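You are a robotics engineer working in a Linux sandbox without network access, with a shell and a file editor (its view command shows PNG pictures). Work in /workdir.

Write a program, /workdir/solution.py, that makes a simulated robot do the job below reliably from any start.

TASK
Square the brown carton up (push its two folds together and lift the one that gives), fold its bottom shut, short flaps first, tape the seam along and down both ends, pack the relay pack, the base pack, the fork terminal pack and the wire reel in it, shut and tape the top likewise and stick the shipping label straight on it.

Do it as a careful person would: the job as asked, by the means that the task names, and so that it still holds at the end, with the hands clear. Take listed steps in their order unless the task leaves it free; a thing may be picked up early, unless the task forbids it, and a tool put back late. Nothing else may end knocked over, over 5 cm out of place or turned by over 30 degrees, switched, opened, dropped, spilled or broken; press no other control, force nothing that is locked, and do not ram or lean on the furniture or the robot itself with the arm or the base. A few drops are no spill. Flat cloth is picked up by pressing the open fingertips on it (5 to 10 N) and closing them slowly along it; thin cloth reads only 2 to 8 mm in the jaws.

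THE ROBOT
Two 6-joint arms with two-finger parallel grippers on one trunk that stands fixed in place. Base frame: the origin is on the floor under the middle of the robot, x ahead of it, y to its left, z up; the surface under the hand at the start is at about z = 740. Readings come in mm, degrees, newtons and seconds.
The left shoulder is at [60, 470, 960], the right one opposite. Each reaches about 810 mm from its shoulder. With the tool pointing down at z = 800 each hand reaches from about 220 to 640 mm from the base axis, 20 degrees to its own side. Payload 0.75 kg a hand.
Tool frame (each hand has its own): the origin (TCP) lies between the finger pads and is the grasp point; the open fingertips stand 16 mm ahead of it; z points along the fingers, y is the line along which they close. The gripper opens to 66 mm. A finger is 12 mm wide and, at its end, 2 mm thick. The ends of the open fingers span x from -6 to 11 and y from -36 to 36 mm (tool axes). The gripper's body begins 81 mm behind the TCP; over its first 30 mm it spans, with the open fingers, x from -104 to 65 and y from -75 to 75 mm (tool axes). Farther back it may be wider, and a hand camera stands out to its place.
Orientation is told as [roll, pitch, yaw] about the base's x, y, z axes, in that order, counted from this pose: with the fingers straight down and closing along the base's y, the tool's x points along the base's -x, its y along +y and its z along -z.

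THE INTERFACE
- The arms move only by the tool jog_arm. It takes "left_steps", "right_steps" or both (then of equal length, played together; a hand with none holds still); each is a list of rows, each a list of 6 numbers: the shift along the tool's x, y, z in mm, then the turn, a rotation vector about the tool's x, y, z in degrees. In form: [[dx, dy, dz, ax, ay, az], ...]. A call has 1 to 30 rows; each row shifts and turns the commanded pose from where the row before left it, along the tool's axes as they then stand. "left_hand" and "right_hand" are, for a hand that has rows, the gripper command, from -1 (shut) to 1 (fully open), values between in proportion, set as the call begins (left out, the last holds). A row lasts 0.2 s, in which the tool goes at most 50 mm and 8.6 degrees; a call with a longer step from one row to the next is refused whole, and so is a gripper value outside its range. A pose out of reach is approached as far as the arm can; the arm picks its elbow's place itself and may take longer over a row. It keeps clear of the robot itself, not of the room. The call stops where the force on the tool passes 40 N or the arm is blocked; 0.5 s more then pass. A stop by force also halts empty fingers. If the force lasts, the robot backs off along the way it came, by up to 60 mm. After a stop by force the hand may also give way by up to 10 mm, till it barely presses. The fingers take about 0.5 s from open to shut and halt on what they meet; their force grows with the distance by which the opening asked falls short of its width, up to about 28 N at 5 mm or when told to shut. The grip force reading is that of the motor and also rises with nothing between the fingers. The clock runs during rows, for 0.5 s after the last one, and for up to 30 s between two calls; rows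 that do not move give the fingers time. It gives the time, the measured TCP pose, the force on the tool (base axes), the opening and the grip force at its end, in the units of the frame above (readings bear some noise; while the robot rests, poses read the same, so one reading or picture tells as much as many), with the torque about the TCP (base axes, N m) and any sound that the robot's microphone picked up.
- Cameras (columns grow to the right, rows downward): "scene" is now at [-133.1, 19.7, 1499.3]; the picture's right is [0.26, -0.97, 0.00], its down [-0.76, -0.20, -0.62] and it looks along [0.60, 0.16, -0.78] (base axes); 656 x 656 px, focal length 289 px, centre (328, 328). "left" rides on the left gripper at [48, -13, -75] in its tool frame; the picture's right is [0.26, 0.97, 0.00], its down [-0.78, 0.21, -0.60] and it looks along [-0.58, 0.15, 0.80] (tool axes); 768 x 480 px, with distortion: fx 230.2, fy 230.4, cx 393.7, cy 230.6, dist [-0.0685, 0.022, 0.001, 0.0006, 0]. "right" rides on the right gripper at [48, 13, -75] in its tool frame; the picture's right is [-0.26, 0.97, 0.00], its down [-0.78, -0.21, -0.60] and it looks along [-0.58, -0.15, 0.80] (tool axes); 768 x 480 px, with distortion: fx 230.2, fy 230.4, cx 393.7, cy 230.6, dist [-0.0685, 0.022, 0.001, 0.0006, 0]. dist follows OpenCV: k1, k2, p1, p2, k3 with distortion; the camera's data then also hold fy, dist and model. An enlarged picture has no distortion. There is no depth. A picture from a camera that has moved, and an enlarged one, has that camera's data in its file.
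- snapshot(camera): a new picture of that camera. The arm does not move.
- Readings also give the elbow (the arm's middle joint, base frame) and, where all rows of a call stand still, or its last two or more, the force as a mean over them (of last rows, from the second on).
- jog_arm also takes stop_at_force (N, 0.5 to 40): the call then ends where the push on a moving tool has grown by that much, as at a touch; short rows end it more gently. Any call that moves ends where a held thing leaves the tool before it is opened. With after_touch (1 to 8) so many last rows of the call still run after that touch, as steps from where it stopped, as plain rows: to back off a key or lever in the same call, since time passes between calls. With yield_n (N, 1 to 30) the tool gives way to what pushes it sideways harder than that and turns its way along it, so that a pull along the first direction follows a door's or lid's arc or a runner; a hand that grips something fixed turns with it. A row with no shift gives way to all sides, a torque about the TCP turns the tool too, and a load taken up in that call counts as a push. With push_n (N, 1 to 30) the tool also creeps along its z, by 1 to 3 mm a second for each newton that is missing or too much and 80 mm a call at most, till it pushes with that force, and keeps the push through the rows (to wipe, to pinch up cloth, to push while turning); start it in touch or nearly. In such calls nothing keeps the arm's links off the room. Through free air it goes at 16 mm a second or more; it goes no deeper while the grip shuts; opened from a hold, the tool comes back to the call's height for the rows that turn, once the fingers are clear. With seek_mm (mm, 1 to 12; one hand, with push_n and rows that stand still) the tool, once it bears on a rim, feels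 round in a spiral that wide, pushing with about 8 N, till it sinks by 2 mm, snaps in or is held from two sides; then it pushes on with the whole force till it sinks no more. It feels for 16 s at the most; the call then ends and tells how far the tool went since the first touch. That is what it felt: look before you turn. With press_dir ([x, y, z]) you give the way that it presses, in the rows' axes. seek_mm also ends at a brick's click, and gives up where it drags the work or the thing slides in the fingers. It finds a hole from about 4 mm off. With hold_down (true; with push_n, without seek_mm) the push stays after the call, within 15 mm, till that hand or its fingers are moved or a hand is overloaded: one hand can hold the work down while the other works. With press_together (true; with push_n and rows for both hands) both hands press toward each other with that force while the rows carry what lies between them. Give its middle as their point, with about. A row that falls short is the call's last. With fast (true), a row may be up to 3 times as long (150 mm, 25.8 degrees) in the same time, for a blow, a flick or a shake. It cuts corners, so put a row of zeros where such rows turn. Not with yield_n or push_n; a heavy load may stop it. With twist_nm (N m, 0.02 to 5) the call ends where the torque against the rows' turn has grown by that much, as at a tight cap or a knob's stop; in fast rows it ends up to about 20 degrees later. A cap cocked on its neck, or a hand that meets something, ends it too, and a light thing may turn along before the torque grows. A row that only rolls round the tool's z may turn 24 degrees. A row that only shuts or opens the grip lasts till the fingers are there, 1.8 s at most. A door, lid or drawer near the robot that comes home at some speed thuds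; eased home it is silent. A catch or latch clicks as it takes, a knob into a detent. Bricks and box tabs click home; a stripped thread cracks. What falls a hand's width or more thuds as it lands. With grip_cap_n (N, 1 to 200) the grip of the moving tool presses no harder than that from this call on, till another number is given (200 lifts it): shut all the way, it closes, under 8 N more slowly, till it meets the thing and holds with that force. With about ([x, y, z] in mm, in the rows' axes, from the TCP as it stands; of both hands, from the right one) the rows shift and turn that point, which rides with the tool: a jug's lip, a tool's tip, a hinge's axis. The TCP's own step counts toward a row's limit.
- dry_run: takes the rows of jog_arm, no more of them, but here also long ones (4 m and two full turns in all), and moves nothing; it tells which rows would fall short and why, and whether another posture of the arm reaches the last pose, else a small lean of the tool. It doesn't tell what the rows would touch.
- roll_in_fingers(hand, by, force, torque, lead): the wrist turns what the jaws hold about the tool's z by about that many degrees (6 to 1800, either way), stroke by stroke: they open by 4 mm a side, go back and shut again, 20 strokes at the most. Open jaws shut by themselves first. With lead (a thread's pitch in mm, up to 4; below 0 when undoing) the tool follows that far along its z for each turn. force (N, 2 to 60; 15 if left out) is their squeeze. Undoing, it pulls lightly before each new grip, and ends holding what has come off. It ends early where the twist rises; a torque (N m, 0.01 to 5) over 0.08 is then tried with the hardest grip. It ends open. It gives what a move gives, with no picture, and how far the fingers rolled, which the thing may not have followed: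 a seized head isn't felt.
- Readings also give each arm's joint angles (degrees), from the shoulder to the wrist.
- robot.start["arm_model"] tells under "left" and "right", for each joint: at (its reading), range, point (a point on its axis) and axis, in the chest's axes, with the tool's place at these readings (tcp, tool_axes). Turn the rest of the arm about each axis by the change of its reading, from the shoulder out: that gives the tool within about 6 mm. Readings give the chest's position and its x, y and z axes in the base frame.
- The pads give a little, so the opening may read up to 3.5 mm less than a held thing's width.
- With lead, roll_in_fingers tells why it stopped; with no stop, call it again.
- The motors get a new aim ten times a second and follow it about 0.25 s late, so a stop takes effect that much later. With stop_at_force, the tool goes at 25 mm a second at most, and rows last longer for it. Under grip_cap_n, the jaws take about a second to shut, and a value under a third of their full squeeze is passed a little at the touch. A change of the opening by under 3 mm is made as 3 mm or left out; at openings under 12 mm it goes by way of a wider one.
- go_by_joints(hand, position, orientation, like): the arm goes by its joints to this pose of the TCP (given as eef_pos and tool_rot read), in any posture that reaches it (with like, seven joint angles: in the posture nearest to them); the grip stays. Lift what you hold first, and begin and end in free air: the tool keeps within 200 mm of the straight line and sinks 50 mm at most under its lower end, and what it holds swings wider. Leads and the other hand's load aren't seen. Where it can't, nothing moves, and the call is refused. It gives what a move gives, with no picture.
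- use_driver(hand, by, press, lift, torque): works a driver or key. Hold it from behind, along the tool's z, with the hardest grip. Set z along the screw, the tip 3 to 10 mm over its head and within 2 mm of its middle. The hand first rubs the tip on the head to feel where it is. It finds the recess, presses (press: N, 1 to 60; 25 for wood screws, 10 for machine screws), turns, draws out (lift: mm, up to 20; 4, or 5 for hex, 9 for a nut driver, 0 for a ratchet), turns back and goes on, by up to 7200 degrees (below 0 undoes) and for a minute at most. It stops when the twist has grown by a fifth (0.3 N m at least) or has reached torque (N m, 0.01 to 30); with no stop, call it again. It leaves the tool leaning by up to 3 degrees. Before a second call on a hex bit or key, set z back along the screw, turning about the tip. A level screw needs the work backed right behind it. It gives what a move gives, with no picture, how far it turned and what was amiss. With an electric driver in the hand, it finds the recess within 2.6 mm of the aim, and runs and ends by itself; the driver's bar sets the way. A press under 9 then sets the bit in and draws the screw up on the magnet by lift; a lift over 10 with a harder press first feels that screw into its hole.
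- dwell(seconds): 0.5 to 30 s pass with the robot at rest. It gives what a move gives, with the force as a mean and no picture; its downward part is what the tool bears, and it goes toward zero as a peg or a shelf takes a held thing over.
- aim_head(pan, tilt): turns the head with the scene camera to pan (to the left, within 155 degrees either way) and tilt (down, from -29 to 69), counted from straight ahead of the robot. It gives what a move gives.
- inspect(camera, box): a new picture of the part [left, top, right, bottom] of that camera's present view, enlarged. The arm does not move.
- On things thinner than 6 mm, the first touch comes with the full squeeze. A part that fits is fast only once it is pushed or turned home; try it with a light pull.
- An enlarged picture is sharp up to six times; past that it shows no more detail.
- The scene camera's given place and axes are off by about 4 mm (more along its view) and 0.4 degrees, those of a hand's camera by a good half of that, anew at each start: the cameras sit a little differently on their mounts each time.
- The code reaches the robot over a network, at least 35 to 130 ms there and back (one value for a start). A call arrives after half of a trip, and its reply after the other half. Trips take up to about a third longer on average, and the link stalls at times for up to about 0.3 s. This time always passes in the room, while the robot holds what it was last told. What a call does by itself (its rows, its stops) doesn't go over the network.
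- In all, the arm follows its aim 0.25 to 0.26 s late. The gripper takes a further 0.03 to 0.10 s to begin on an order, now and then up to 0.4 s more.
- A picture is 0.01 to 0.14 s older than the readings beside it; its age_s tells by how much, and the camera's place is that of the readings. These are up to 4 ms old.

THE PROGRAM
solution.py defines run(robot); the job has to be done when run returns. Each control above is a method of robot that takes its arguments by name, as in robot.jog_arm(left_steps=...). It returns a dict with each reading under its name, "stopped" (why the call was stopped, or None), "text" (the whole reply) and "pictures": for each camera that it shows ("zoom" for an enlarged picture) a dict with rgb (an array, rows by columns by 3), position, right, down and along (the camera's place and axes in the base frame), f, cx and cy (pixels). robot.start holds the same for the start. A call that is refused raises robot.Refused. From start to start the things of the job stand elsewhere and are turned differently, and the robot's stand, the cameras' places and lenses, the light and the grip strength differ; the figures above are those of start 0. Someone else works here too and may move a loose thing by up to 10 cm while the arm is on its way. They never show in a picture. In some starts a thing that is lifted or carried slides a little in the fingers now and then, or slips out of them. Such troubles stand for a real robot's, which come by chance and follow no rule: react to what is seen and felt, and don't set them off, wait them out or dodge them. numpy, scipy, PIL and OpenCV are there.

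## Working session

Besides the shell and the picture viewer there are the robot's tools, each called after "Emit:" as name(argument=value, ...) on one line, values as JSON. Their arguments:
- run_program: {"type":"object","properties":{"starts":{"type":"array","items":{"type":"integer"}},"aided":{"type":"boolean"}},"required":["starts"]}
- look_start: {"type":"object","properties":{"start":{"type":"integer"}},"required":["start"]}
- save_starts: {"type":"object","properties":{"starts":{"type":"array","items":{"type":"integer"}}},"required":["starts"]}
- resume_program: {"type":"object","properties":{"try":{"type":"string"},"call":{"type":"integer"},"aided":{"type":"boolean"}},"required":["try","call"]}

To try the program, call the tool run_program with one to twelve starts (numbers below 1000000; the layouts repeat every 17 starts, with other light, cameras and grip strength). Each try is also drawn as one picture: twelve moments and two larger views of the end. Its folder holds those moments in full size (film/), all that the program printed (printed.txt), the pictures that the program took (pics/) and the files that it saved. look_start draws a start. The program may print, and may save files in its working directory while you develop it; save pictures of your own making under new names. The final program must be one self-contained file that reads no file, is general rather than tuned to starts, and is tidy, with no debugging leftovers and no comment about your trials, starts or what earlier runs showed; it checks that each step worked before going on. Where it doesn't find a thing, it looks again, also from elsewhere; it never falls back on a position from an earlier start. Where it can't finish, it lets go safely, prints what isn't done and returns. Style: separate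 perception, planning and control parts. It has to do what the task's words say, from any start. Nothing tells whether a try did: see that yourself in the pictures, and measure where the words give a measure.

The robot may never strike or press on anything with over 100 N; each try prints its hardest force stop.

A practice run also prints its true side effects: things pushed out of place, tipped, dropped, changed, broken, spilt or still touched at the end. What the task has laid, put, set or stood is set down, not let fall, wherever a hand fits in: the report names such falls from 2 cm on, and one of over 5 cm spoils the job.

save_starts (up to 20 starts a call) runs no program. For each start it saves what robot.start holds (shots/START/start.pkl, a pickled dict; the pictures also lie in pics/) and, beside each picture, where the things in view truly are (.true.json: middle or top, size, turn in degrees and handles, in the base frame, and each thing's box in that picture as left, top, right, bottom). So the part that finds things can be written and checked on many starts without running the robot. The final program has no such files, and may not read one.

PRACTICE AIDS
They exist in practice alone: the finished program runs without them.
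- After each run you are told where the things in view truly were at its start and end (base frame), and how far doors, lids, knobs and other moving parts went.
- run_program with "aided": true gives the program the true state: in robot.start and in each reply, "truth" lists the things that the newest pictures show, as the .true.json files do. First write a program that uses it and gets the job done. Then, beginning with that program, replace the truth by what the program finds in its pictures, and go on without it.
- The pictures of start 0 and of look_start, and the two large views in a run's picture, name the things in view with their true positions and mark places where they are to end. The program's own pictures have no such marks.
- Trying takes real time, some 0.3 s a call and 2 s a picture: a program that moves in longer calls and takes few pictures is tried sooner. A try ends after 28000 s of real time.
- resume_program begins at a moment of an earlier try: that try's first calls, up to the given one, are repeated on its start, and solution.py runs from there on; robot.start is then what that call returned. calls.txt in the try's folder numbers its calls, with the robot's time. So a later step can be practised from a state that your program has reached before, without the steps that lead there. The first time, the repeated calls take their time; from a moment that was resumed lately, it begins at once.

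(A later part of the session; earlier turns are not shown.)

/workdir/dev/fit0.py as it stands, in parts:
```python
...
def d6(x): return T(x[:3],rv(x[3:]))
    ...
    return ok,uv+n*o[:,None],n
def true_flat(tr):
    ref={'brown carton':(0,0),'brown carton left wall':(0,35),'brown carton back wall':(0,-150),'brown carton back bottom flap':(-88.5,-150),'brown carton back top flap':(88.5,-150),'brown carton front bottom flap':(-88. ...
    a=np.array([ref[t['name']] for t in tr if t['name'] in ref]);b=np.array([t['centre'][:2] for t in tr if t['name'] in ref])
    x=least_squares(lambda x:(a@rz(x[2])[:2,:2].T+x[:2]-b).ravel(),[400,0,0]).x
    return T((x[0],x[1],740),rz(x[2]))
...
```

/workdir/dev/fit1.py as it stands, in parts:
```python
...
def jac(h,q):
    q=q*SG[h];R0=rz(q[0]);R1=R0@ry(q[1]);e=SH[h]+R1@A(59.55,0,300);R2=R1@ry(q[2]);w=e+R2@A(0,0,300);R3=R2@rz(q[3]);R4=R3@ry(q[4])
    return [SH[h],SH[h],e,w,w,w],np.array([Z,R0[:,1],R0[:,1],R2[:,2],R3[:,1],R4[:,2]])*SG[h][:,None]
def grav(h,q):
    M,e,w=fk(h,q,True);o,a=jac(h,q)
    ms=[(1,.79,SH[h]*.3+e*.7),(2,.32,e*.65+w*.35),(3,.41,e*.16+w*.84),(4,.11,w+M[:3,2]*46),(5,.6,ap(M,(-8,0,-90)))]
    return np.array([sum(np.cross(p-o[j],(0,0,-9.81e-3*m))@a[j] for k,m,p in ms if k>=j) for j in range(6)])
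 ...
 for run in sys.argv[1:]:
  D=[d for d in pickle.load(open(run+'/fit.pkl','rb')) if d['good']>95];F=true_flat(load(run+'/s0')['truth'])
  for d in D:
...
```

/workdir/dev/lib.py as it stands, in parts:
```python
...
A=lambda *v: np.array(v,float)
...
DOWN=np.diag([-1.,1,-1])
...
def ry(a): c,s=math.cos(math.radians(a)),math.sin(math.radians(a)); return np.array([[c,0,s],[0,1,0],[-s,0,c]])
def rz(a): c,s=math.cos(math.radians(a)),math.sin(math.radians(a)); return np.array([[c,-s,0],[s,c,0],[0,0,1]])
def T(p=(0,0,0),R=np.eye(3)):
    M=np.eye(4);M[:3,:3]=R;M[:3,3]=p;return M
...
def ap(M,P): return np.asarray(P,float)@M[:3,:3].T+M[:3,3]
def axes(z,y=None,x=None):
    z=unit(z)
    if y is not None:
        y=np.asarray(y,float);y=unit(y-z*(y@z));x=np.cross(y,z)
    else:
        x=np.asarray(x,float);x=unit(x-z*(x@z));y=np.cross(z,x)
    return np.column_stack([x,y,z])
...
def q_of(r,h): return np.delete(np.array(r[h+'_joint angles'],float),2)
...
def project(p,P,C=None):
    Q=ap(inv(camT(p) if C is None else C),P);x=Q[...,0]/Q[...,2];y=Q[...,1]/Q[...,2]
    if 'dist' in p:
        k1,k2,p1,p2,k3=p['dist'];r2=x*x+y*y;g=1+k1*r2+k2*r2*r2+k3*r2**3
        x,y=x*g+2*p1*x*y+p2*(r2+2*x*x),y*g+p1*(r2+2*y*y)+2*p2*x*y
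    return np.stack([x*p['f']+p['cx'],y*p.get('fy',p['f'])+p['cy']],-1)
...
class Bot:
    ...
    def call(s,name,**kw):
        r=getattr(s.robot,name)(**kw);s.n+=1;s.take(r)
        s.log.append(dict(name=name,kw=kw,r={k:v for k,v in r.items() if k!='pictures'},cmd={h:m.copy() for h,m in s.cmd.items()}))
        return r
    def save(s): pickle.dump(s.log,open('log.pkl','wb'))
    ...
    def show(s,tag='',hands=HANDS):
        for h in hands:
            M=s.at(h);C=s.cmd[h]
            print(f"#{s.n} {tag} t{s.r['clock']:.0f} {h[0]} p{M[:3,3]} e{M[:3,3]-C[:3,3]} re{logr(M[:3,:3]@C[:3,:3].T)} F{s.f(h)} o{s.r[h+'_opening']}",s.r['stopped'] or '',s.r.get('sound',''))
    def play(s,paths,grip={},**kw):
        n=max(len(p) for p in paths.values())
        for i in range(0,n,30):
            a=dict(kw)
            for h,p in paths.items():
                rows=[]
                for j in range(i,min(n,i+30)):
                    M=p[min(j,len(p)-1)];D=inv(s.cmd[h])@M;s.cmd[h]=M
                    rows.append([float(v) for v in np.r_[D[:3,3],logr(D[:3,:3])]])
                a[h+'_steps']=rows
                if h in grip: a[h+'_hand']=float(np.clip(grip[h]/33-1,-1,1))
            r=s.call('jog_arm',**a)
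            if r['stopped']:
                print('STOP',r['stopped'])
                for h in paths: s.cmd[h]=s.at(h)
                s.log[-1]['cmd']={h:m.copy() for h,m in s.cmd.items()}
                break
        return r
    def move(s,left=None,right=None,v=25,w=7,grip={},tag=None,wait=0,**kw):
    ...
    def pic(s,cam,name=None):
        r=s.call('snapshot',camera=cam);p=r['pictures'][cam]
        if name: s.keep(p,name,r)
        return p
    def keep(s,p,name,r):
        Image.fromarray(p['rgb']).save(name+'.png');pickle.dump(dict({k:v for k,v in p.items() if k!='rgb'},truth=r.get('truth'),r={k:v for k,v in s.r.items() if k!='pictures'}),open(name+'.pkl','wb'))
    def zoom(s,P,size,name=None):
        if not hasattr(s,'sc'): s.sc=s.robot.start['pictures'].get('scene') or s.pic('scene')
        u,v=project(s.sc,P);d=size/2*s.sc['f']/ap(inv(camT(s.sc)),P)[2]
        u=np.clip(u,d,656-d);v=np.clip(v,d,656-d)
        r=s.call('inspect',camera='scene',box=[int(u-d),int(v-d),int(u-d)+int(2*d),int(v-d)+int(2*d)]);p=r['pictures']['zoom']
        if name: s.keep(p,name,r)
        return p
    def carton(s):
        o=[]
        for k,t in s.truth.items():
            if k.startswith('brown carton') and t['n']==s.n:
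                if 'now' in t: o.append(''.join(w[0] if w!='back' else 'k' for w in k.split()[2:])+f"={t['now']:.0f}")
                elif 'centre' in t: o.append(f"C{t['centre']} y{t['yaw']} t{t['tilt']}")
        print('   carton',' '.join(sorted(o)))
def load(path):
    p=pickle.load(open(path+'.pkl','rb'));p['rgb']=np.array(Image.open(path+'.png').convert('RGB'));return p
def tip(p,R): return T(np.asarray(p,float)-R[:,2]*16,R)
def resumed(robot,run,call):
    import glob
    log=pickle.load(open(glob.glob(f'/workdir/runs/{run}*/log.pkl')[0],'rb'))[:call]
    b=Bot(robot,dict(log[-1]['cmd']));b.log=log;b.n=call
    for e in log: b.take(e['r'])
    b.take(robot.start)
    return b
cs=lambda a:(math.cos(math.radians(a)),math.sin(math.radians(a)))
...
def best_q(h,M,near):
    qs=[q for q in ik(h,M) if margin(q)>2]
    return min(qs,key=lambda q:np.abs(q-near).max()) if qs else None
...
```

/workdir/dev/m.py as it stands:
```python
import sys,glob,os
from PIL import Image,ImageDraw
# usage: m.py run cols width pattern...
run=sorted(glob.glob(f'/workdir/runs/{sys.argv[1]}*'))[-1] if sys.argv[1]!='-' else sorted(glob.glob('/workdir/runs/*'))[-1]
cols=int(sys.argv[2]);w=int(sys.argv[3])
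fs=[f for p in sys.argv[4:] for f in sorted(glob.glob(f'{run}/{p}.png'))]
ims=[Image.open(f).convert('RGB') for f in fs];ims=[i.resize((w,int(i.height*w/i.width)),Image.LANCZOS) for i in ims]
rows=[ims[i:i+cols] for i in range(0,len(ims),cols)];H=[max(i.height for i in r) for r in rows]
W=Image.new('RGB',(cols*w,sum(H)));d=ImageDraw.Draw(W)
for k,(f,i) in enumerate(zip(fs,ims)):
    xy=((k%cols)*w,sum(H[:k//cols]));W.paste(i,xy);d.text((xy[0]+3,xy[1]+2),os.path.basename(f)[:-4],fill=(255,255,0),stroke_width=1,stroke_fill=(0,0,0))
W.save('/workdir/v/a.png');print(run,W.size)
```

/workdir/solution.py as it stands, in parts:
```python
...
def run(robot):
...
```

```bash
cd /workdir/dev; python3 - <<'EOF'
s=open('fit0.py').read()
s=s.replace("true_flat(load(run+'/s0')['truth'])","true_flat(truth0(run))").replace("def true_flat","def truth0(run):\n    import json\n    k=int(run.split('start')[-1].strip('/'))%17\n    return [t for c in ('scene','left','right') for t in json.load(open(f'/workdir/shots/{k}/pics/000_{c}.true.json'))['things']]\ndef true_flat")
open('fit0.py','w').write(s)
s=open('fit1.py').read().replace("true_flat(load(run+'/s0')['truth'])","true_flat(truth0(run))");open('fit1.py','w').write(s)
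EOF
python3 fit0.py ../runs/007_start10 | head -12; python3 fit1.py ../runs/007_start10
```

```text
l00 138 [ 38.5 -11.6 131.6  53.5  29.3 -67.7] [-3.3 -4.4 -2.2] [0.5 0.5 1.3]
l01 121 [ 18.3  50.7  43.   59.5 101.1  50.7] [-2.4 -2.1 -6.2] [-1.4 -1.1 -0.7]
l02 136 [  68.8    5.3  106.4  -69.9   38.4 -137.6] [-1.6 -2.7  1.3] [1.4 0.  0.7]
l03 100 [ 41.2   2.3 120.8  42.5  38.1 -31.4] [-1.7 -4.  -1.9] [-0.5  0.7  1.2]
l04 136 [  65.1   26.    80.3  -39.3   52.2 -146. ] [-2.6 -3.   1.3] [ 1.9 -0.1  0.3]
l05 94 [  48.5   14.3  118.2  -67.5   -4.3 -145.8] [ 0.9 -1.8  0.5] [ 0.4 -1.1  1.1]
l06 132 [  0.9  -1.1 113.   59.7  83.3 -33.9] [-5.2 -2.  -4.2] [-1.1  1.   0.4]
l07 123 [  61.6   40.3   43.1   -9.2   72.1 -159.3] [-1.3 -1.1 -0.9] [ 1.9 -0.7  0.1]
l08 96 [ 61.6  21.9  66.1  -3.   72.5 122.4] [ 3.1 -4.5  2.5] [-0.2 -2.2 -0. ]
l09 114 [ 37.8  12.8 121.6  99.4  25.7 -44.9] [-2.8 -6.4  0.1] [0.2 0.8 1.1]
l10 117 [  15.4   -0.1  123.3   43.4   39.9 -139.9] [-6.5 -5.   0.8] [ 1.1 -0.1  0.9]
l11 112 [   6.8   15.6  107.    45.9   55.3 -141.4] [-4.1 -4.9  2.9] [1.8 0.3 0.5]
[[0.2546, -0.7762, -0.5768, 47.6517], [0.967, 0.2042, 0.1521, -12.5801], [-0.0002, -0.5965, 0.8026, -74.8293]] [0.57 0.57 0.63]
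off 334 0.343 off [ 0.36  0.09 -0.26 -1.41  0.73  0.55] flex [0. 0. 0. 0. 0.] lash [0. 0. 0. 0. 0.] cam [-1.59  2.18 -0.59 -0.24  0.07 -0.15] dims [ 0.63  2.21  0.19 -0.29] 
+flex 325 0.346 off [ 0.34 -0.01 -0.04 -1.38  0.72  0.43] flex [-0.   -0.04  0.13  0.19  1.95] lash [0. 0. 0. 0. 0.] cam [-1.61  2.55 -1.46 -0.18  0.12 -0.23] dims [ 1.3   2.98 -0.07 -0.08] 
+lash 313 0.32 off [ 0.33 -0.06  0.03 -1.41  0.72  0.1 ] flex [ 0.   -0.05 -0.08  0.13  3.89] lash [-0.06  0.03  0.11  0.04 -0.06] cam [-1.83  2.77 -2.4  -0.15  0.33 -0.52] dims [ 2.12  3.98 -0.35  0.04] 
+base 279 0.287 off [ 0.13 -0.27  0.17 -1.37  0.73  0.48] flex [ 0.03 -0.04 -0.02  0.14  1.78] lash [-0.27  0.17  0.13  0.04  0.05] cam [-1.35  3.34 -4.18 -0.1   0.11 -0.32] dims [ 3.12  3.87 -1.01  0.41] [ 0.21 -4.86  1.62  0.49 -0.2  -0.13  0.    0.    0.    0.    0.    0.    0.    0.    0.    0.    0.    0.  ]
+ecc 251 0.267 off [  0.31   0.38  -0.51  -1.37   0.62 -62.02] flex [-0.28  0.31 -0.04 -0.   -0.81] lash [ 0.38 -0.51  0.04  0.04  0.18] cam [-43.64  23.49  14.19  -0.28  37.37 -50.27] dims [ 1.34  2.91 -0.21  0.04] [ 0.    0.    0.    0.    0.    0.   -0.12  1.8  -0.35 -0.15  0.04 -0.09  0.18  0.61 -0.   -0.02  0.16 -0.14]
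```

```bash
cd /workdir/dev; cat > t.py <<'EOF'
from fit1 import *
np.set_printoptions(precision=2)
for run in ('004','006','007_start10','007_start3'):
    log=pickle.load(open(glob.glob(f'../runs/{run}*/log.pkl')[0],'rb'))
    for h in HANDS:
        E=[];Tq=[];S=[];G=[];prev=None
        for e in log:
            if e['name']!='jog_arm' or h+'_steps' not in e['kw']: continue
            r=e['r'];q=q_of(r,h);qc=best_q(h,e['cmd'][h],q)
            if qc is None or abs(qc-q).max()>8 or abs(q[4])<15: continue
            row=e['kw'][h+'_steps'][-1];qp=best_q(h,e['cmd'][h]@inv(d6(np.array(row))),q)
            o,a=jac(h,q);p=A(*r[h+'_eef_pos'])
            t=[(np.cross((p-o[j])/1000,r[h+'_wrist_force'])+r[h+'_moment'])@a[j] for j in range(6)]
            E.append(qc-q);Tq.append(t);S.append(np.sign(qc-qp));G.append(grav(h,q))
        if len(E)<6: continue
        E,Tq,S,G=map(np.array,(E,Tq,S,G));print(run,h,len(E))
        for j in range(6):
            k=np.polyfit(E[:,j],Tq[:,j],1);c=np.linalg.lstsq(np.c_[S[:,j],G[:,j],np.ones(len(S))],E[:,j],rcond=None)[0]
            print('  j',j,'K Nm/deg %.3f b %.2f res %.2f'%(-k[0],k[1],np.std(Tq[:,j]-np.polyval(k,E[:,j]))),' e= sign,g,1',c,'res %.2f'%np.std(E[:,j]-np.c_[S[:,j],G[:,j],np.ones(len(S))]@c))
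EOF
python3 t.py
```

```text
004 left 8
  j 0 K Nm/deg 1.064 b 0.65 res 0.41  e= sign,g,1 [ 1.01  0.   -0.12] res 0.53
  j 1 K Nm/deg 4.135 b -0.04 res 0.51  e= sign,g,1 [-11.45   2.84 -11.45] res 0.33
  j 2 K Nm/deg 2.709 b 0.65 res 0.70  e= sign,g,1 [ 0.67 -2.59  8.38] res 0.11
  j 3 K Nm/deg -0.349 b -0.15 res 0.21  e= sign,g,1 [  0.23 -29.21  -8.08] res 0.25
  j 4 K Nm/deg 2.255 b 0.57 res 0.65  e= sign,g,1 [-0.15  1.45 -0.48] res 0.18
  j 5 K Nm/deg -0.011 b 0.03 res 0.05  e= sign,g,1 [   0.35 -827.85   -0.17] res 0.37
004 right 16
  j 0 K Nm/deg 1.240 b -0.23 res 0.64  e= sign,g,1 [1.27 0.   0.42] res 1.06
  j 1 K Nm/deg 2.917 b -0.98 res 1.07  e= sign,g,1 [ 0.4   0.2  -0.58] res 0.68
  j 2 K Nm/deg 3.115 b -0.14 res 0.53  e= sign,g,1 [0.37 0.17 0.02] res 0.15
  j 3 K Nm/deg 1.370 b -1.16 res 0.22  e= sign,g,1 [-0.32 -2.31 -1.04] res 0.30
  j 4 K Nm/deg 2.839 b -0.52 res 0.52  e= sign,g,1 [ 0.4   0.11 -0.  ] res 0.29
  j 5 K Nm/deg 0.232 b -0.03 res 0.10  e= sign,g,1 [   0.31 -353.52    0.27] res 0.25
006 right 10
  j 0 K Nm/deg 1.284 b -0.03 res 0.40  e= sign,g,1 [0.79 0.   0.44] res 0.70
  j 1 K Nm/deg 3.564 b -0.74 res 1.31  e= sign,g,1 [ 0.18  0.62 -3.67] res 0.47
  j 2 K Nm/deg 3.842 b -1.08 res 0.77  e= sign,g,1 [ 0.55 -0.35  0.97] res 0.50
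  j 3 K Nm/deg -0.072 b 0.03 res 0.42  e= sign,g,1 [-0.21  6.71  0.47] res 0.36
  j 4 K Nm/deg 2.832 b -0.67 res 0.66  e= sign,g,1 [ 0.18  0.84 -0.13] res 0.22
  j 5 K Nm/deg 0.064 b 0.08 res 0.06  e= sign,g,1 [  0.33 161.65   0.92] res 0.55
007_start10 left 26
  j 0 K Nm/deg 0.441 b -0.00 res 0.71  e= sign,g,1 [ 0.27  0.   -0.13] res 0.25
  j 1 K Nm/deg 0.333 b 0.60 res 1.00  e= sign,g,1 [ 0.62 -0.16  0.45] res 0.26
  j 2 K Nm/deg 3.471 b 0.17 res 1.74  e= sign,g,1 [ 0.4   0.46 -1.48] res 0.29
  j 3 K Nm/deg 0.155 b -0.05 res 0.42  e= sign,g,1 [0.28 0.85 0.47] res 0.44
  j 4 K Nm/deg 0.102 b 0.04 res 1.63  e= sign,g,1 [ 0.2  -0.96 -0.01] res 0.39
  j 5 K Nm/deg 0.113 b -0.02 res 0.10  e= sign,g,1 [ 0.24  3.51 -0.11] res 0.41
007_start3 left 30
  j 0 K Nm/deg 0.459 b 0.26 res 1.40  e= sign,g,1 [0.19 0.   0.15] res 0.21
  j 1 K Nm/deg 0.458 b 0.18 res 0.68  e= sign,g,1 [ 0.7  -0.2   0.73] res 0.29
  j 2 K Nm/deg 2.911 b 0.66 res 2.01  e= sign,g,1 [ 0.44 -0.38  1.5 ] res 0.42
  j 3 K Nm/deg 0.265 b -0.09 res 0.47  e= sign,g,1 [ 0.26  0.62 -0.08] res 0.41
  j 4 K Nm/deg -1.695 b 0.45 res 1.94  e= sign,g,1 [ 0.02  0.25 -0.2 ] res 0.35
  j 5 K Nm/deg 0.155 b 0.05 res 0.11  e= sign,g,1 [ 0.44 -5.21  0.31] res 0.41
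```

```bash
cd /workdir; cat >> dev/lib.py <<'EOF'
def CF(b):
    t=b.truth['brown carton inside'];R=rz(t['yaw']+90);return T(A(*t['top'][:2],740)+R@A(44.5,0,0),R)
EOF
cat > solution.py <<'EOF'
import sys; sys.path.insert(0,'/workdir/dev')
from lib import *
def run(robot):
    b=resumed(robot,'006',8)
    try:
        C=CF(b)
        RL=axes((0,-.7,-.7),x=(0,0,-1))
        RR=axes((0,.5,-.86),x=(0,0,-1))
        b.move(right=C@tip((0,-225,3),RR),v=4,tag='in');C=CF(b)
        rr=lambda a:150-30*max(0,1-a/70)
        b.move(right=[C@tip((0,-110-rr(a)*cs(a)[0],3+rr(a)*cs(a)[1]),RR) for a in range(5,76,10)],v=6,tag='up');b.carton()
        b.move(right=C@tip((0,-300,120),RR),v=10);b.pic('scene');b.carton();C=CF(b)
        def V(a,r): return C@tip((0,-110-r*cs(a)[0],3+r*cs(a)[1]),axes((0,cs(15+a*.4)[0],-cs(15+a*.4)[1]),x=(-1,0,0)))
        for top in (120,135,150,165):
            a0=180-b.truth['brown carton back wall']['now'];C=CF(b)
            b.move(right=[V(a0,190),V(a0,148)],grip={'right':26},v=12)
            b.move(right=[V(a,143) for a in np.linspace(a0,max(a0,75),5)],v=10,tag='75');b.carton()
            if top==120: b.move(left=T((0,120,150))@b.cmd['left'])
            for t in (100,top):
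                b.move(right=[V(a,143) for a in np.linspace(max(a0,75) if t==100 else 100,t,5)],v=10,tag='over');b.carton()
            b.zoom(A(400,0,800),600,f'b{top}')
            b.move(right=[V(a,160) for a in np.linspace(top,50,8)]+[V(50,220)],v=15,tag='back');b.carton()
    finally: b.save()
EOF
```

```text
(no output)
```

Emit:
resume_program(try="006_start10", call=8, aided=true)

```text
start 10: the program ran to its end; ended at 99 s after 33 calls; force stops 1, the hardest at 43 N; side effects: spares carton right is still touched; spares carton left is still touched; picture: runs/008_start10/film.png
truly, at the start (base frame, mm): brown carton middle [475.0, -16.0, 742.0], turned -96.0 degrees; relay pack middle [403.0, 147.0, 759.0], turned -83.0 degrees; brown carton inside top [430.0, -11.0, 818.0], turned -96.0 degrees; base pack middle [348.0, 294.0, 757.0], turned -166.0 degrees; fork terminal pack middle [436.0, 254.0, 755.0], turned -13.0 degrees; wire reel middle [490.0, 353.0, 758.0], turned 61.0 degrees; shipping label middle [575.0, 216.0, 815.0], turned -96.0 degrees; brown carton front bottom flap middle [386.0, -6.0, 742.0], turned to 0.0 degrees (shut 90.0, open 0.0); brown carton left bottom flap middle [394.0, 28.0, 748.0], turned to 0.0 degrees (shut 90.0, open 0.0); brown carton back bottom flap middle [371.0, -156.0, 751.0], turned to 0.0 degrees (shut 90.0, open 0.0); brown carton left wall middle [479.0, 19.0, 748.0], turned to 2.0 degrees (shut 90.0, open 0.0); brown carton back wall middle [459.0, -165.0, 751.0], turned to 178.0 degrees (shut 90.0, open 0.0); label feeder middle [601.0, 214.0, 777.0], turned -96.0 degrees; brown carton left top flap middle [563.0, 10.0, 748.0], turned to 0.0 degrees (shut 90.0, open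 0.0); brown carton front top flap middle [563.0, -25.0, 742.0], turned to 0.0 degrees (shut 90.0, open 0.0); brown carton back top flap middle [547.0, -174.0, 751.0], turned to 0.0 degrees (shut 90.0, open 0.0)
truly, at the end (base frame, mm): brown carton middle [464.0, 29.0, 752.0], turned -93.0 degrees; relay pack middle [410.0, 329.0, 759.0], turned -91.0 degrees; brown carton inside top [419.0, 24.0, 828.0], turned -93.0 degrees; base pack middle [322.0, 367.0, 757.0], turned -130.0 degrees; fork terminal pack middle [440.0, 387.0, 755.0], turned -1.0 degrees; wire reel middle [490.0, 353.0, 758.0], turned 61.0 degrees; shipping label middle [584.0, 228.0, 815.0], turned -98.0 degrees; brown carton left wall middle [471.0, 187.0, 820.0], turned to 135.0 degrees (shut 90.0, open 0.0); brown carton left top flap middle [555.0, 177.0, 825.0], turned to 11.4 degrees (shut 90.0, open 0.0); brown carton right wall middle [460.0, -34.0, 802.0], turned to 135.0 degrees (shut 90.0, open 0.0); brown carton left bottom flap middle [387.0, 192.0, 820.0], turned to -0.0 degrees (shut 90.0, open 0.0); brown carton back wall middle [468.0, 124.0, 870.0], turned to 45.0 degrees (shut 90.0, open 0.0); brown carton right top flap middle [545.0, -39.0, 802.0], turned to -0.1 degrees (shut 90.0, open 0.0); brown carton back top flap middle [557.0, 120.0, 875.0], turned to -6.8 degrees (shut 90.0, open 0.0); brown carton right bottom flap middle [376.0, -30.0, 802.0], turned to -0.1 degrees (shut 90.0, open 0.0); label feeder middle [610.0, 225.0, 777.0], turned -98.0 degrees
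truly, parts that move: brown carton front bottom flap turns from 90 (shut) to 0 (open) degrees: 0 at the start, 0 to 0 on the way, 0 at the end; brown carton left bottom flap turns from 90 (shut) to 0 (open) degrees: 0 at the start, 0 to 0 on the way, -0 at the end; brown carton back bottom flap turns from 90 (shut) to 0 (open) degrees: 0 at the start, 0 to 0 on the way, 0 at the end; brown carton left wall turns from 90 (shut) to 0 (open) degrees: 2 at the start, 2 to 135 on the way, 135 at the end; brown carton back wall turns from 90 (shut) to 0 (open) degrees: 178 at the start, 45 to 178 on the way, 45 at the end; brown carton left top flap turns from 90 (shut) to 0 (open) degrees: 0 at the start, 0 to 15.9 on the way, 11.4 at the end; brown carton front top flap turns from 90 (shut) to 0 (open) degrees: 0 at the start, -0.2 to 0.8 on the way, 0.2 at the end; brown carton back top flap turns from 90 (shut) to 0 (open) degrees: 0 at the start, -10.2 to 0 on the way, -6.8 at the end
25 over t66 r p[436.7  54.6 858.2] e[ 3.  -2.2 -0.9] re[-0.6 -0.1 -0.2] F[-12.2 -17.4  -0.4] o26.5  
   carton C[433.0, 62.0, 742.0] y-97.0 t0 fbf=0 ftf=1 kbf=0 ktf=0 kw=153 lbf=-0 ltf=1 lw=27
#27 back t73 r p[ 409.  -188.1  917.6] e[ 1.4  3.6 -3.1] re[-0.2  0.   0.3] F[ 8.4  3.4 -4.9] o26.5  
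   carton C[433.0, 62.0, 742.0] y-97.0 t0 fbf=0 ftf=1 ktf=0 kw=153 lbf=-0 ltf=1 lw=27 rtf=-0
#29 75 t80 r p[ 425.8 -115.6  885.4] e[ 11.9 -20.   -7. ] re[-1.3  0.2 -1.9] F[ -6.4 -16.3   0. ] o28.8  
   carton C[437.0, 61.0, 745.0] y-96.0 t1 ftf=0 kbf=0 ktf=0 kw=120 lbf=-0 ltf=4 lw=60 rbf=-0 rtf=-0
STOP stopped in row 9 (right hand): the held thing left the tool; the commanded pose is now the measured one
#30 over t83 r p[428.6 -41.6 898.6] e[0. 0. 0.] re[0. 0. 0.] F[-1.8 -3.2 -0.9] o25.8 stopped in row 9 (right hand): the held thing left the tool; the commanded pose is now the measured one 
   carton C[430.0, 10.0, 742.0] y-97.0 t0 kbf=0 ktf=0 kw=66 lbf=-0 ltf=1 lw=114 rbf=-0 rtf=-0
STOP stopped in row 14 (right hand): the force on the tool passed its limit at 43 N (the readings are from after the stop); the commanded pose is now the measured one
#31 over t86 r p[461.2  14.4 883.8] e[0. 0. 0.] re[0. 0. 0.] F[11.3 10.1  4.1] o26.0 stopped in row 14 (right hand): the force on the tool passed its limit at 43 N (the readings are from after the stop); the commanded pose is now the measured one 
   carton C[459.0, 28.0, 757.0] y-94.0 t8 kbf=0 ktf=-6 kw=45 lbf=-0 ltf=10 lw=135 rbf=-0 rtf=-0
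#34 back t88 r p[474.8  33.  884.8] e[ 73.9 234.  -35.9] re[-36.4   3.9  -3.5] F[ 3.4 -5.6  8.6] o26.2  
   carton C[468.0, 41.0, 756.0] y-93.0 t7 ktf=-10 kw=45 lbf=-0 ltf=16 lw=135 rbf=-0 rtf=-0 rw=135
#36 75 t91 r p[472.1  30.  884.5] e[ 5.4 13.9 25.4] re[-2.7 -1.4 -7.6] F[ -3.8 -13.8   8.2] o26.2  
   carton C[468.0, 41.0, 756.0] y-93.0 t7 ktf=-9 kw=45 lbf=-0 ltf=15 lw=135 rbf=-0 rtf=-0 rw=135
#37 over t94 r p[431.9 -24.7 902.8] e[-30.6  38.8   5.9] re[-3.6  0.3 -4.9] F[ 9.7  9.6 -2.6] o25.8  
   carton C[440.0, 36.0, 742.0] y-99.0 t0 ktf=-1 kw=71 lbf=-0 ltf=4 lw=109 rbf=-0 rtf=-0 rw=109
#38 over t97 r p[470.1  29.5 886.5] e[  1.3 -26.8  90.7] re[ 7.7 -2.1 -7.4] F[ -3.1 -13.7  19.2] o28.3  
   carton C[463.0, 28.0, 752.0] y-93.0 t5 ktf=-6 kw=45 lbf=-0 ltf=10 lw=135 rbf=-0 rtf=-0 rw=135
#41 back t99 r p[469.7  28.8 884.5] e[ 16.1 262.3 -36.2] re[-38.5   3.3  -7.7] F[ 1.5 -7.5  8.4] o27.4  
   carton C[464.0, 29.0, 752.0] y-93.0 t5 ktf=-7 kw=45 lbf=-0 ltf=11 lw=135 rbf=-0 rtf=-0 rw=135
```

```bash
cd /workdir; python3 dev/m.py - 4 400 'b*'; head -12 runs/008*/printed.txt
```

```text
/workdir/runs/008_start10 (1600, 400)
#9 in t26 r p[ 422.7 -284.1  757.6] e[ 16.9 -40.4   0.8] re[-0.6 -0.9 -4.1] F[-10.1 -29.5  14.1] o39.8  
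#11 up t34 r p[ 417.6 -173.1  904.7] e[ 1.5 -7.   3. ] re[ 0.5 -0.1 -0.5] F[-8.6 -7.4  0.9] o40.0  
   carton C[431.0, -18.0, 742.0] y-97.0 t0 fbf=0 ftf=0 kbf=-0 ktf=-0 kw=104 lbf=-0 ltf=-0 lw=76
   carton C[432.0, -17.0, 742.0] y-97.0 t0 fbf=0 ftf=0 kw=156 lbf=-0 ltf=-0 lw=24 rbf=-0
#15 75 t46 r p[ 416.9 -186.2  887.1] e[  4.  -11.6  -5.3] re[ 0.3  0.6 -1.3] F[-2.6 -8.2 -1.3] o31.5  
   carton C[434.0, -19.0, 744.0] y-96.0 t1 fbf=0 ftf=0 kbf=0 ktf=0 kw=116 lbf=-0 ltf=-0 lw=64 rbf=-0
STOP stopped in row 4 (right hand): the held thing left the tool; the commanded pose is now the measured one
#17 over t51 r p[ 423.2 -125.1  894.3] e[  2.5 -14.   -2.6] re[-0.3  0.  -0.6] F[-10.  -15.7   4.6] o29.0  
   carton C[437.0, 60.0, 753.0] y-95.0 t6 fbf=0 ftf=-0 kbf=0 ktf=0 kw=132 lbf=-0 ltf=3 lw=48 rbf=-0
#18 over t53 r p[437.3 -76.  902.2] e[ 10.7 -13.2  21.1] re[ 1.5 -1.3 -1.4] F[-13.5 -19.7  21.9] o35.2  
   carton C[443.0, 56.0, 742.0] y-93.0 t0 ftf=1 kbf=0 ktf=0 kw=102 lbf=-0 ltf=5 lw=78 rbf=-0
STOP stopped in row 9 (right hand): the held thing left the tool; the commanded pose is now the measured one
```

View /workdir/v/a.png

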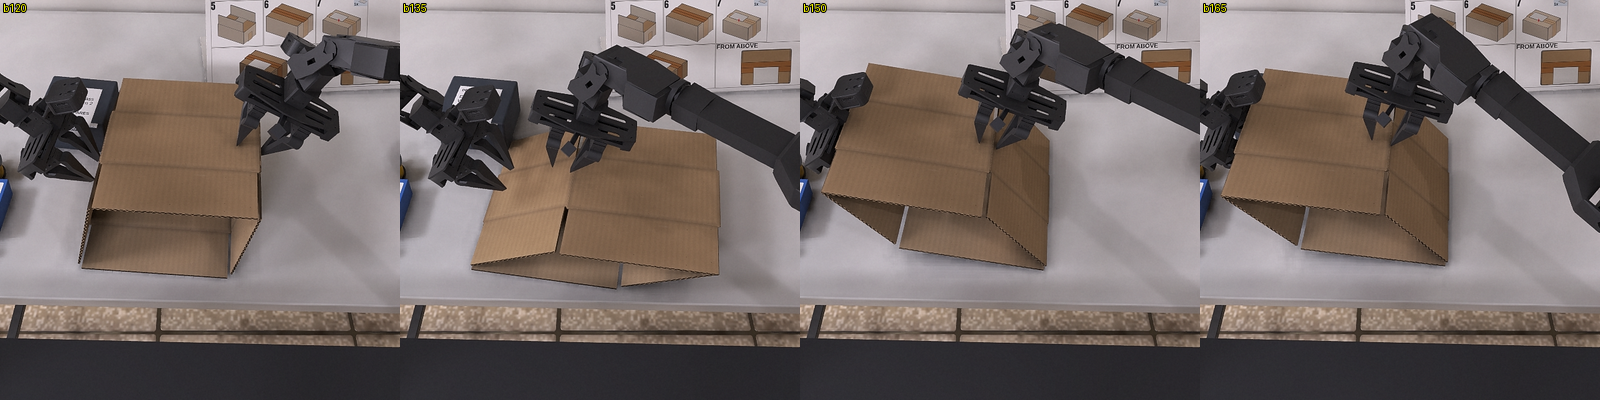

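```bash
cd /workdir; python3 - <<'EOF'
import pickle
log=pickle.load(open('runs/008_start10/log.pkl','rb'))
for i in (30,31,32,33):
    r=log[i]['r'];print(i+1,len(log[i]['kw'].get('right_steps',[])),[l for l in r['text'].split('\n') if not l.startswith(('left_','right_w','right_m','right_o','right_g','right_el','chest','head'))],[k for k in r if k not in log[0]['r']])
log=pickle.load(open('runs/006_start10/log.pkl','rb'))
for i in (12,13):
    r=log[i]['r'];print(i+1,[l for l in r['text'].split('\n') if not l.startswith(('left_','right_','chest','head'))])
EOF
cat > solution.py <<'EOF'
import sys; sys.path.insert(0,'/workdir/dev')
from lib import *
def run(robot):
    b=resumed(robot,'008',31)
    try:
        b.move(right=[T((-20,-40,20))@b.cmd['right'],T((-40,-160,40))@b.cmd['right'],T((-40,-260,40))@b.cmd['right']],grip={'right':50},v=8,tag='back');b.carton()
        b.move(left=T((0,80,50))@b.cmd['left']);b.carton()
        b.call('dwell',seconds=20);b.carton()
    finally: b.save()
EOF
```

```text
31 18 ['clock: 85.9', 'right_eef_pos: [461.2, 14.4, 883.8]', 'right_tool_rot: [21.5, -1.1, -9.4]', 'right_joint angles: [47.0, 49.8, 0.0, 47.5, 12.0, 64.5, 52.6]', "right joints allow a turn about the tool's z of: [120.0, -220.0]", 'stops so far: 1, the hardest at 43 N', 'stopped in row 14 (right hand): the force on the tool passed its limit at 43 N (the readings are from after the stop); the commanded pose is now the measured one'] ['stops so far', 'stopped in row 14 (right hand)']
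32 0 ['3.81 times; it has an f, cx and cy of its own'] ['3.81 times; it has an f, cx and cy of its own']
33 30 ['clock: 87.7', 'right_eef_pos: [475.9, 34.1, 889.6]', 'right_tool_rot: [19.2, -1.9, -10.0]', 'right_joint angles: [47.9, 65.3, 0.0, 15.8, 8.7, 81.7, 57.6]', 'right hand out of reach, approached as far as the arm can: row 4 (row 4: joint 2 at its end (1 is at the shoulder); short by 7.0 mm and 1.0 degrees)', "right joints allow a turn about the tool's z of: [110.0, -230.0]", 'stops so far: 1, the hardest at 43 N'] ['right hand out of reach, approached as far as the arm can', 'stops so far']
34 1 ['clock: 88.5', 'right_eef_pos: [474.8, 33.0, 884.8]', 'right_tool_rot: [18.4, -1.6, -10.1]', 'right_joint angles: [48.0, 66.9, 0.0, 13.3, 8.4, 83.3, 58.0]', "right joints allow a turn about the tool's z of: [110.0, -230.0]", 'stops so far: 1, the hardest at 43 N'] ['stops so far']
13 ['clock: 37.3', 'left hand out of reach, approached as far as the arm can: row 7 (row 7: joint 4, 6 at its end (1 is at the shoulder); short by 7.0 mm and 4.0 degrees)', "left joints allow a turn about the tool's z of: [0.0, -350.0]"]
14 ['clock: 41.3', "left joints allow a turn about the tool's z of: [0.0, -350.0]", "right joints allow a turn about the tool's z of: [300.0, -50.0]"]
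```

Emit:
resume_program(try="008_start10", call=31, aided=true)

```text
start 10: the program ran to its end; ended at 116 s after 4 calls; force stops 1, the hardest at 43 N; side effects: none; picture: runs/009_start10/film.png
truly, at the start (base frame, mm): brown carton middle [475.0, -16.0, 742.0], turned -96.0 degrees; relay pack middle [403.0, 147.0, 759.0], turned -83.0 degrees; brown carton inside top [430.0, -11.0, 818.0], turned -96.0 degrees; base pack middle [348.0, 294.0, 757.0], turned -166.0 degrees; fork terminal pack middle [436.0, 254.0, 755.0], turned -13.0 degrees; wire reel middle [490.0, 353.0, 758.0], turned 61.0 degrees; shipping label middle [575.0, 216.0, 815.0], turned -96.0 degrees; brown carton front bottom flap middle [386.0, -6.0, 742.0], turned to 0.0 degrees (shut 90.0, open 0.0); brown carton left bottom flap middle [394.0, 28.0, 748.0], turned to 0.0 degrees (shut 90.0, open 0.0); brown carton back bottom flap middle [371.0, -156.0, 751.0], turned to 0.0 degrees (shut 90.0, open 0.0); brown carton left wall middle [479.0, 19.0, 748.0], turned to 2.0 degrees (shut 90.0, open 0.0); brown carton back wall middle [459.0, -165.0, 751.0], turned to 178.0 degrees (shut 90.0, open 0.0); label feeder middle [601.0, 214.0, 777.0], turned -96.0 degrees; brown carton left top flap middle [563.0, 10.0, 748.0], turned to 0.0 degrees (shut 90.0, open 0.0); brown carton front top flap middle [563.0, -25.0, 742.0], turned to 0.0 degrees (shut 90.0, open 0.0); brown carton back top flap middle [547.0, -174.0, 751.0], turned to 0.0 degrees (shut 90.0, open 0.0)
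truly, at the end (base frame, mm): brown carton middle [445.0, 16.0, 742.0], turned -99.0 degrees; relay pack middle [410.0, 329.0, 759.0], turned -91.0 degrees; brown carton inside top [401.0, 23.0, 818.0], turned -99.0 degrees; base pack middle [322.0, 367.0, 757.0], turned -130.0 degrees; fork terminal pack middle [440.0, 387.0, 755.0], turned -1.0 degrees; wire reel middle [490.0, 353.0, 758.0], turned 61.0 degrees; shipping label middle [576.0, 217.0, 815.0], turned -96.0 degrees; brown carton left wall middle [460.0, 114.0, 818.0], turned to 79.9 degrees (shut 90.0, open 0.0); label feeder middle [602.0, 215.0, 777.0], turned -96.0 degrees; brown carton right wall middle [426.0, -107.0, 817.0], turned to 79.9 degrees (shut 90.0, open 0.0); brown carton left bottom flap middle [376.0, 127.0, 818.0], turned to -0.0 degrees (shut 90.0, open 0.0); brown carton right top flap middle [510.0, -120.0, 817.0], turned to -0.1 degrees (shut 90.0, open 0.0); brown carton left top flap middle [544.0, 100.0, 818.0], turned to 1.4 degrees (shut 90.0, open 0.0); brown carton right bottom flap middle [342.0, -94.0, 817.0], turned to -0.1 degrees (shut 90.0, open 0.0); brown carton back wall middle [441.0, -9.0, 893.0], turned to 100.1 degrees (shut 90.0, open 0.0); red tape gun middle [472.0, -420.0, 769.0], turned 3.0 degrees
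truly, parts that move: brown carton front bottom flap turns from 90 (shut) to 0 (open) degrees: 0 at the start, 0 to 1.3 on the way, 1.3 at the end; brown carton left bottom flap turns from 90 (shut) to 0 (open) degrees: 0 at the start, 0 to 0 on the way, -0 at the end; brown carton back bottom flap turns from 90 (shut) to 0 (open) degrees: 0 at the start, 0 to 0 on the way, 0 at the end; brown carton left wall turns from 90 (shut) to 0 (open) degrees: 2 at the start, 2 to 135 on the way, 79.9 at the end; brown carton back wall turns from 90 (shut) to 0 (open) degrees: 178 at the start, 45 to 178 on the way, 100.1 at the end; brown carton left top flap turns from 90 (shut) to 0 (open) degrees: 0 at the start, 0 to 10.5 on the way, 1.4 at the end; brown carton front top flap turns from 90 (shut) to 0 (open) degrees: 0 at the start, 0 to 0.8 on the way, 0.5 at the end; brown carton back top flap turns from 90 (shut) to 0 (open) degrees: 0 at the start, -6.1 to 0 on the way, -0.7 at the end
#33 back t94 r p[ 421.4 -243.5  919.1] e[ 0.2  2.1 -4.7] re[0.7 0.4 0.1] F[ 9.6  5.2 -1.5] o49.9  
   carton C[445.0, 16.0, 742.0] y-99.0 t0 fbf=1 ftf=0 lbf=-0 ltf=1 lw=80 rbf=-0 rtf=-0 rw=80
   carton C[445.0, 16.0, 742.0] y-99.0 t0 kw=100 lbf=-0 ltf=1 lw=80 rbf=-0 rtf=-0 rw=80
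   carton C[445.0, 16.0, 742.0] y-99.0 t0 kw=100 lbf=-0 ltf=1 lw=80 rbf=-0 rtf=-0 rw=80
```

```bash
cd /workdir; python3 - <<'EOF'
s=open('dev/lib.py').read()
s=s.replace("""            if r['stopped']:
                print('STOP',r['stopped'])""","""            extra=[l for l in r['text'].split('\\n') if not l.startswith(('left_','right_','chest','head','clock','stops so far','left joints','right joints'))]
            if extra: print('  !',s.n,extra)
            if r['stopped'] or 'out of reach' in r['text']:""")
s=s.replace(""",s.r['stopped'] or '',s.r.get('sound',''))""",")")
open('dev/lib.py','w').write(s)
EOF
cat > solution.py <<'EOF'
import sys; sys.path.insert(0,'/workdir/dev')
from lib import *
def run(robot):
    b=Bot(robot)
    try:
        b.move(right=T((350,-420,1050),DOWN));b.pic('right')
        t=b.truth['red tape gun'];G=T(t['centre'],rz(t['yaw']))
        H=T((-55,-17,0),DOWN)
        for i,(p,R) in enumerate([((60,-30,110),DOWN),((140,-50,70),DOWN@ry(15))]):
            b.move(right=G@T(p,R));p=b.pic('right',f'g{i}')
        u,v=project(p,ap(G,(135,-45,20)));r=b.call('inspect',camera='right',box=[int(u-70),max(0,int(v-70)),int(u+70),max(0,int(v-70))+140]);b.keep(r['pictures']['zoom'],'g2',r)
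        b.move(right=[G@T((0,0,90))@H,G@H],grip={'right':55},v=12,tag='at')
        b.move(grip={'right':0},wait=3,tag='shut')
        for z in (15,40,150):
            b.move(right=G@T((0,0,z))@H,v=8,tag='lift');print(b.truth['red tape gun'],b.r['right_moment'])
        b.pic('right','g3');b.pic('scene');b.zoom(ap(G,(0,0,150)),500,'g4');print(b.truth['red tape gun'])
        b.call('dwell',seconds=10);print(b.truth['red tape gun'])
    finally: b.save()
EOF
```

```text
(no output)
```

Emit:
run_program(starts=[10], aided=true)

```text
start 10: the program ran to its end; ended at 34 s after 16 calls; force stops 0; side effects: spares gun is still touched; picture: runs/010_start10/film.png
truly, at the start (base frame, mm): brown carton middle [475.0, -16.0, 742.0], turned -96.0 degrees; relay pack middle [403.0, 147.0, 759.0], turned -83.0 degrees; brown carton inside top [430.0, -11.0, 818.0], turned -96.0 degrees; base pack middle [348.0, 294.0, 757.0], turned -166.0 degrees; fork terminal pack middle [436.0, 254.0, 755.0], turned -13.0 degrees; wire reel middle [490.0, 353.0, 758.0], turned 61.0 degrees; shipping label middle [575.0, 216.0, 815.0], turned -96.0 degrees; brown carton front bottom flap middle [386.0, -6.0, 742.0], turned to 0.0 degrees (shut 90.0, open 0.0); brown carton left bottom flap middle [394.0, 28.0, 748.0], turned to 0.0 degrees (shut 90.0, open 0.0); brown carton back bottom flap middle [371.0, -156.0, 751.0], turned to 0.0 degrees (shut 90.0, open 0.0); brown carton left wall middle [479.0, 19.0, 748.0], turned to 2.0 degrees (shut 90.0, open 0.0); brown carton back wall middle [459.0, -165.0, 751.0], turned to 178.0 degrees (shut 90.0, open 0.0); label feeder middle [601.0, 214.0, 777.0], turned -96.0 degrees; brown carton left top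 flap middle [563.0, 10.0, 748.0], turned to 0.0 degrees (shut 90.0, open 0.0); brown carton front top flap middle [563.0, -25.0, 742.0], turned to 0.0 degrees (shut 90.0, open 0.0); brown carton back top flap middle [547.0, -174.0, 751.0], turned to 0.0 degrees (shut 90.0, open 0.0)
truly, at the end (base frame, mm): brown carton middle [475.0, -16.0, 742.0], turned -96.0 degrees; relay pack middle [403.0, 147.0, 759.0], turned -83.0 degrees; brown carton inside top [430.0, -11.0, 818.0], turned -96.0 degrees; base pack middle [348.0, 294.0, 757.0], turned -166.0 degrees; fork terminal pack middle [436.0, 254.0, 755.0], turned -13.0 degrees; wire reel middle [490.0, 353.0, 758.0], turned 61.0 degrees; shipping label middle [575.0, 216.0, 815.0], turned -96.0 degrees; red tape gun middle [451.0, -423.0, 894.0], turned 5.0 degrees; brown carton right wall middle [455.0, -200.0, 744.0], turned to 2.0 degrees (shut 90.0, open 0.0); brown carton right bottom flap middle [371.0, -191.0, 744.0], turned to -0.0 degrees (shut 90.0, open 0.0); label feeder middle [601.0, 214.0, 777.0], turned -96.0 degrees; brown carton back wall middle [459.0, -165.0, 751.0], turned to 178.0 degrees (shut 90.0, open 0.0); brown carton back bottom flap middle [371.0, -156.0, 751.0], turned to 0.0 degrees (shut 90.0, open 0.0); brown carton back top flap middle [547.0, -174.0, 751.0], turned to 0.0 degrees (shut 90.0, open 0.0); brown carton left bottom flap middle [394.0, 28.0, 748.0], turned to 0.0 degrees (shut 90.0, open 0.0); brown carton left wall middle [479.0, 19.0, 748.0], turned to 2.0 degrees (shut 90.0, open 0.0)
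truly, parts that move: brown carton front bottom flap turns from 90 (shut) to 0 (open) degrees: 0 at the start, 0 to 0 on the way, 0 at the end; brown carton left bottom flap turns from 90 (shut) to 0 (open) degrees: 0 at the start, 0 to 0 on the way, 0 at the end; brown carton back bottom flap turns from 90 (shut) to 0 (open) degrees: 0 at the start, 0 to 0 on the way, 0 at the end; brown carton left wall turns from 90 (shut) to 0 (open) degrees: 2 at the start, 2 to 2 on the way, 2 at the end; brown carton back wall turns from 90 (shut) to 0 (open) degrees: 178 at the start, 178 to 178 on the way, 178 at the end; brown carton left top flap turns from 90 (shut) to 0 (open) degrees: 0 at the start, 0 to 0 on the way, 0 at the end; brown carton front top flap turns from 90 (shut) to 0 (open) degrees: 0 at the start, 0 to 0 on the way, 0 at the end; brown carton back top flap turns from 90 (shut) to 0 (open) degrees: 0 at the start, 0 to 0 on the way, 0 at the end
  ! 5 ['right hand out of reach, approached as far as the arm can: row 4 (row 4: joint 2 at its end (1 is at the shoulder); short by 4.0 mm and 1.0 degrees)']
#8 at t15 r p[ 429.1 -441.2  795.7] e[11.1 -1.3 26.7] re[ 0.3 -3.6 -0.1] F[ 1.7 -1.   3.2] o55.0
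#9 shut t17 r p[ 429.  -441.   794.9] e[11.  -1.1 25.9] re[ 0.3 -3.6 -0.2] F[ 1.  -0.4  3.7] o21.6
#10 lift t18 r p[ 422.7 -441.8  798.2] e[ 4.7 -1.9 14.2] re[ 0.1 -1.9 -0. ] F[  9.3   1.5 -10.7] o21.6
{'name': 'red tape gun', 'centre': [465.0, -421.0, 771.0], 'size': [307.0, 125.0, 58.0], 'yaw': 5.0, 'tilt': 1, 'foot_top_z': [739.0, 804.0], 'handles': [[374.0, -446.0, 773.0]], 'n': 10} [-0.08, 0.11, -0.11]
#11 lift t19 r p[ 417.1 -442.7  821.4] e[-0.9 -2.8 12.4] re[-0.1 -1.1  0.2] F[  1.7  -0.8 -10.9] o21.9
{'name': 'red tape gun', 'centre': [457.0, -422.0, 788.0], 'size': [307.0, 125.0, 58.0], 'yaw': 5.0, 'tilt': 8, 'foot_top_z': [738.0, 839.0], 'handles': [[367.0, -448.0, 802.0]], 'n': 11} [-0.08, 0.11, 0.02]
#12 lift t22 r p[ 411.7 -443.   928.9] e[-6.3 -3.1  9.9] re[-0.3 -0.9  0.1] F[  1.1  -0.3 -10.4] o21.6
{'name': 'red tape gun', 'centre': [449.0, -423.0, 891.0], 'size': [307.0, 125.0, 58.0], 'yaw': 5.0, 'tilt': 15, 'foot_top_z': [822.0, 959.0], 'handles': [[361.0, -448.0, 915.0]], 'n': 12} [-0.1, 0.16, 0.03]
{'name': 'red tape gun', 'centre': [449.0, -423.0, 891.0], 'size': [307.0, 125.0, 58.0], 'yaw': 5.0, 'tilt': 15, 'foot_top_z': [823.0, 959.0], 'handles': [[361.0, -448.0, 915.0]], 'n': 15}
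{'name': 'red tape gun', 'centre': [451.0, -423.0, 894.0], 'size': [307.0, 125.0, 58.0], 'yaw': 5.0, 'tilt': 15, 'foot_top_z': [826.0, 961.0], 'handles': [[363.0, -448.0, 918.0]], 'n': 16}
```

```bash
cd /workdir; python3 dev/m.py - 3 560 'g*'
```

```text
/workdir/runs/010_start10 (1680, 910)
```

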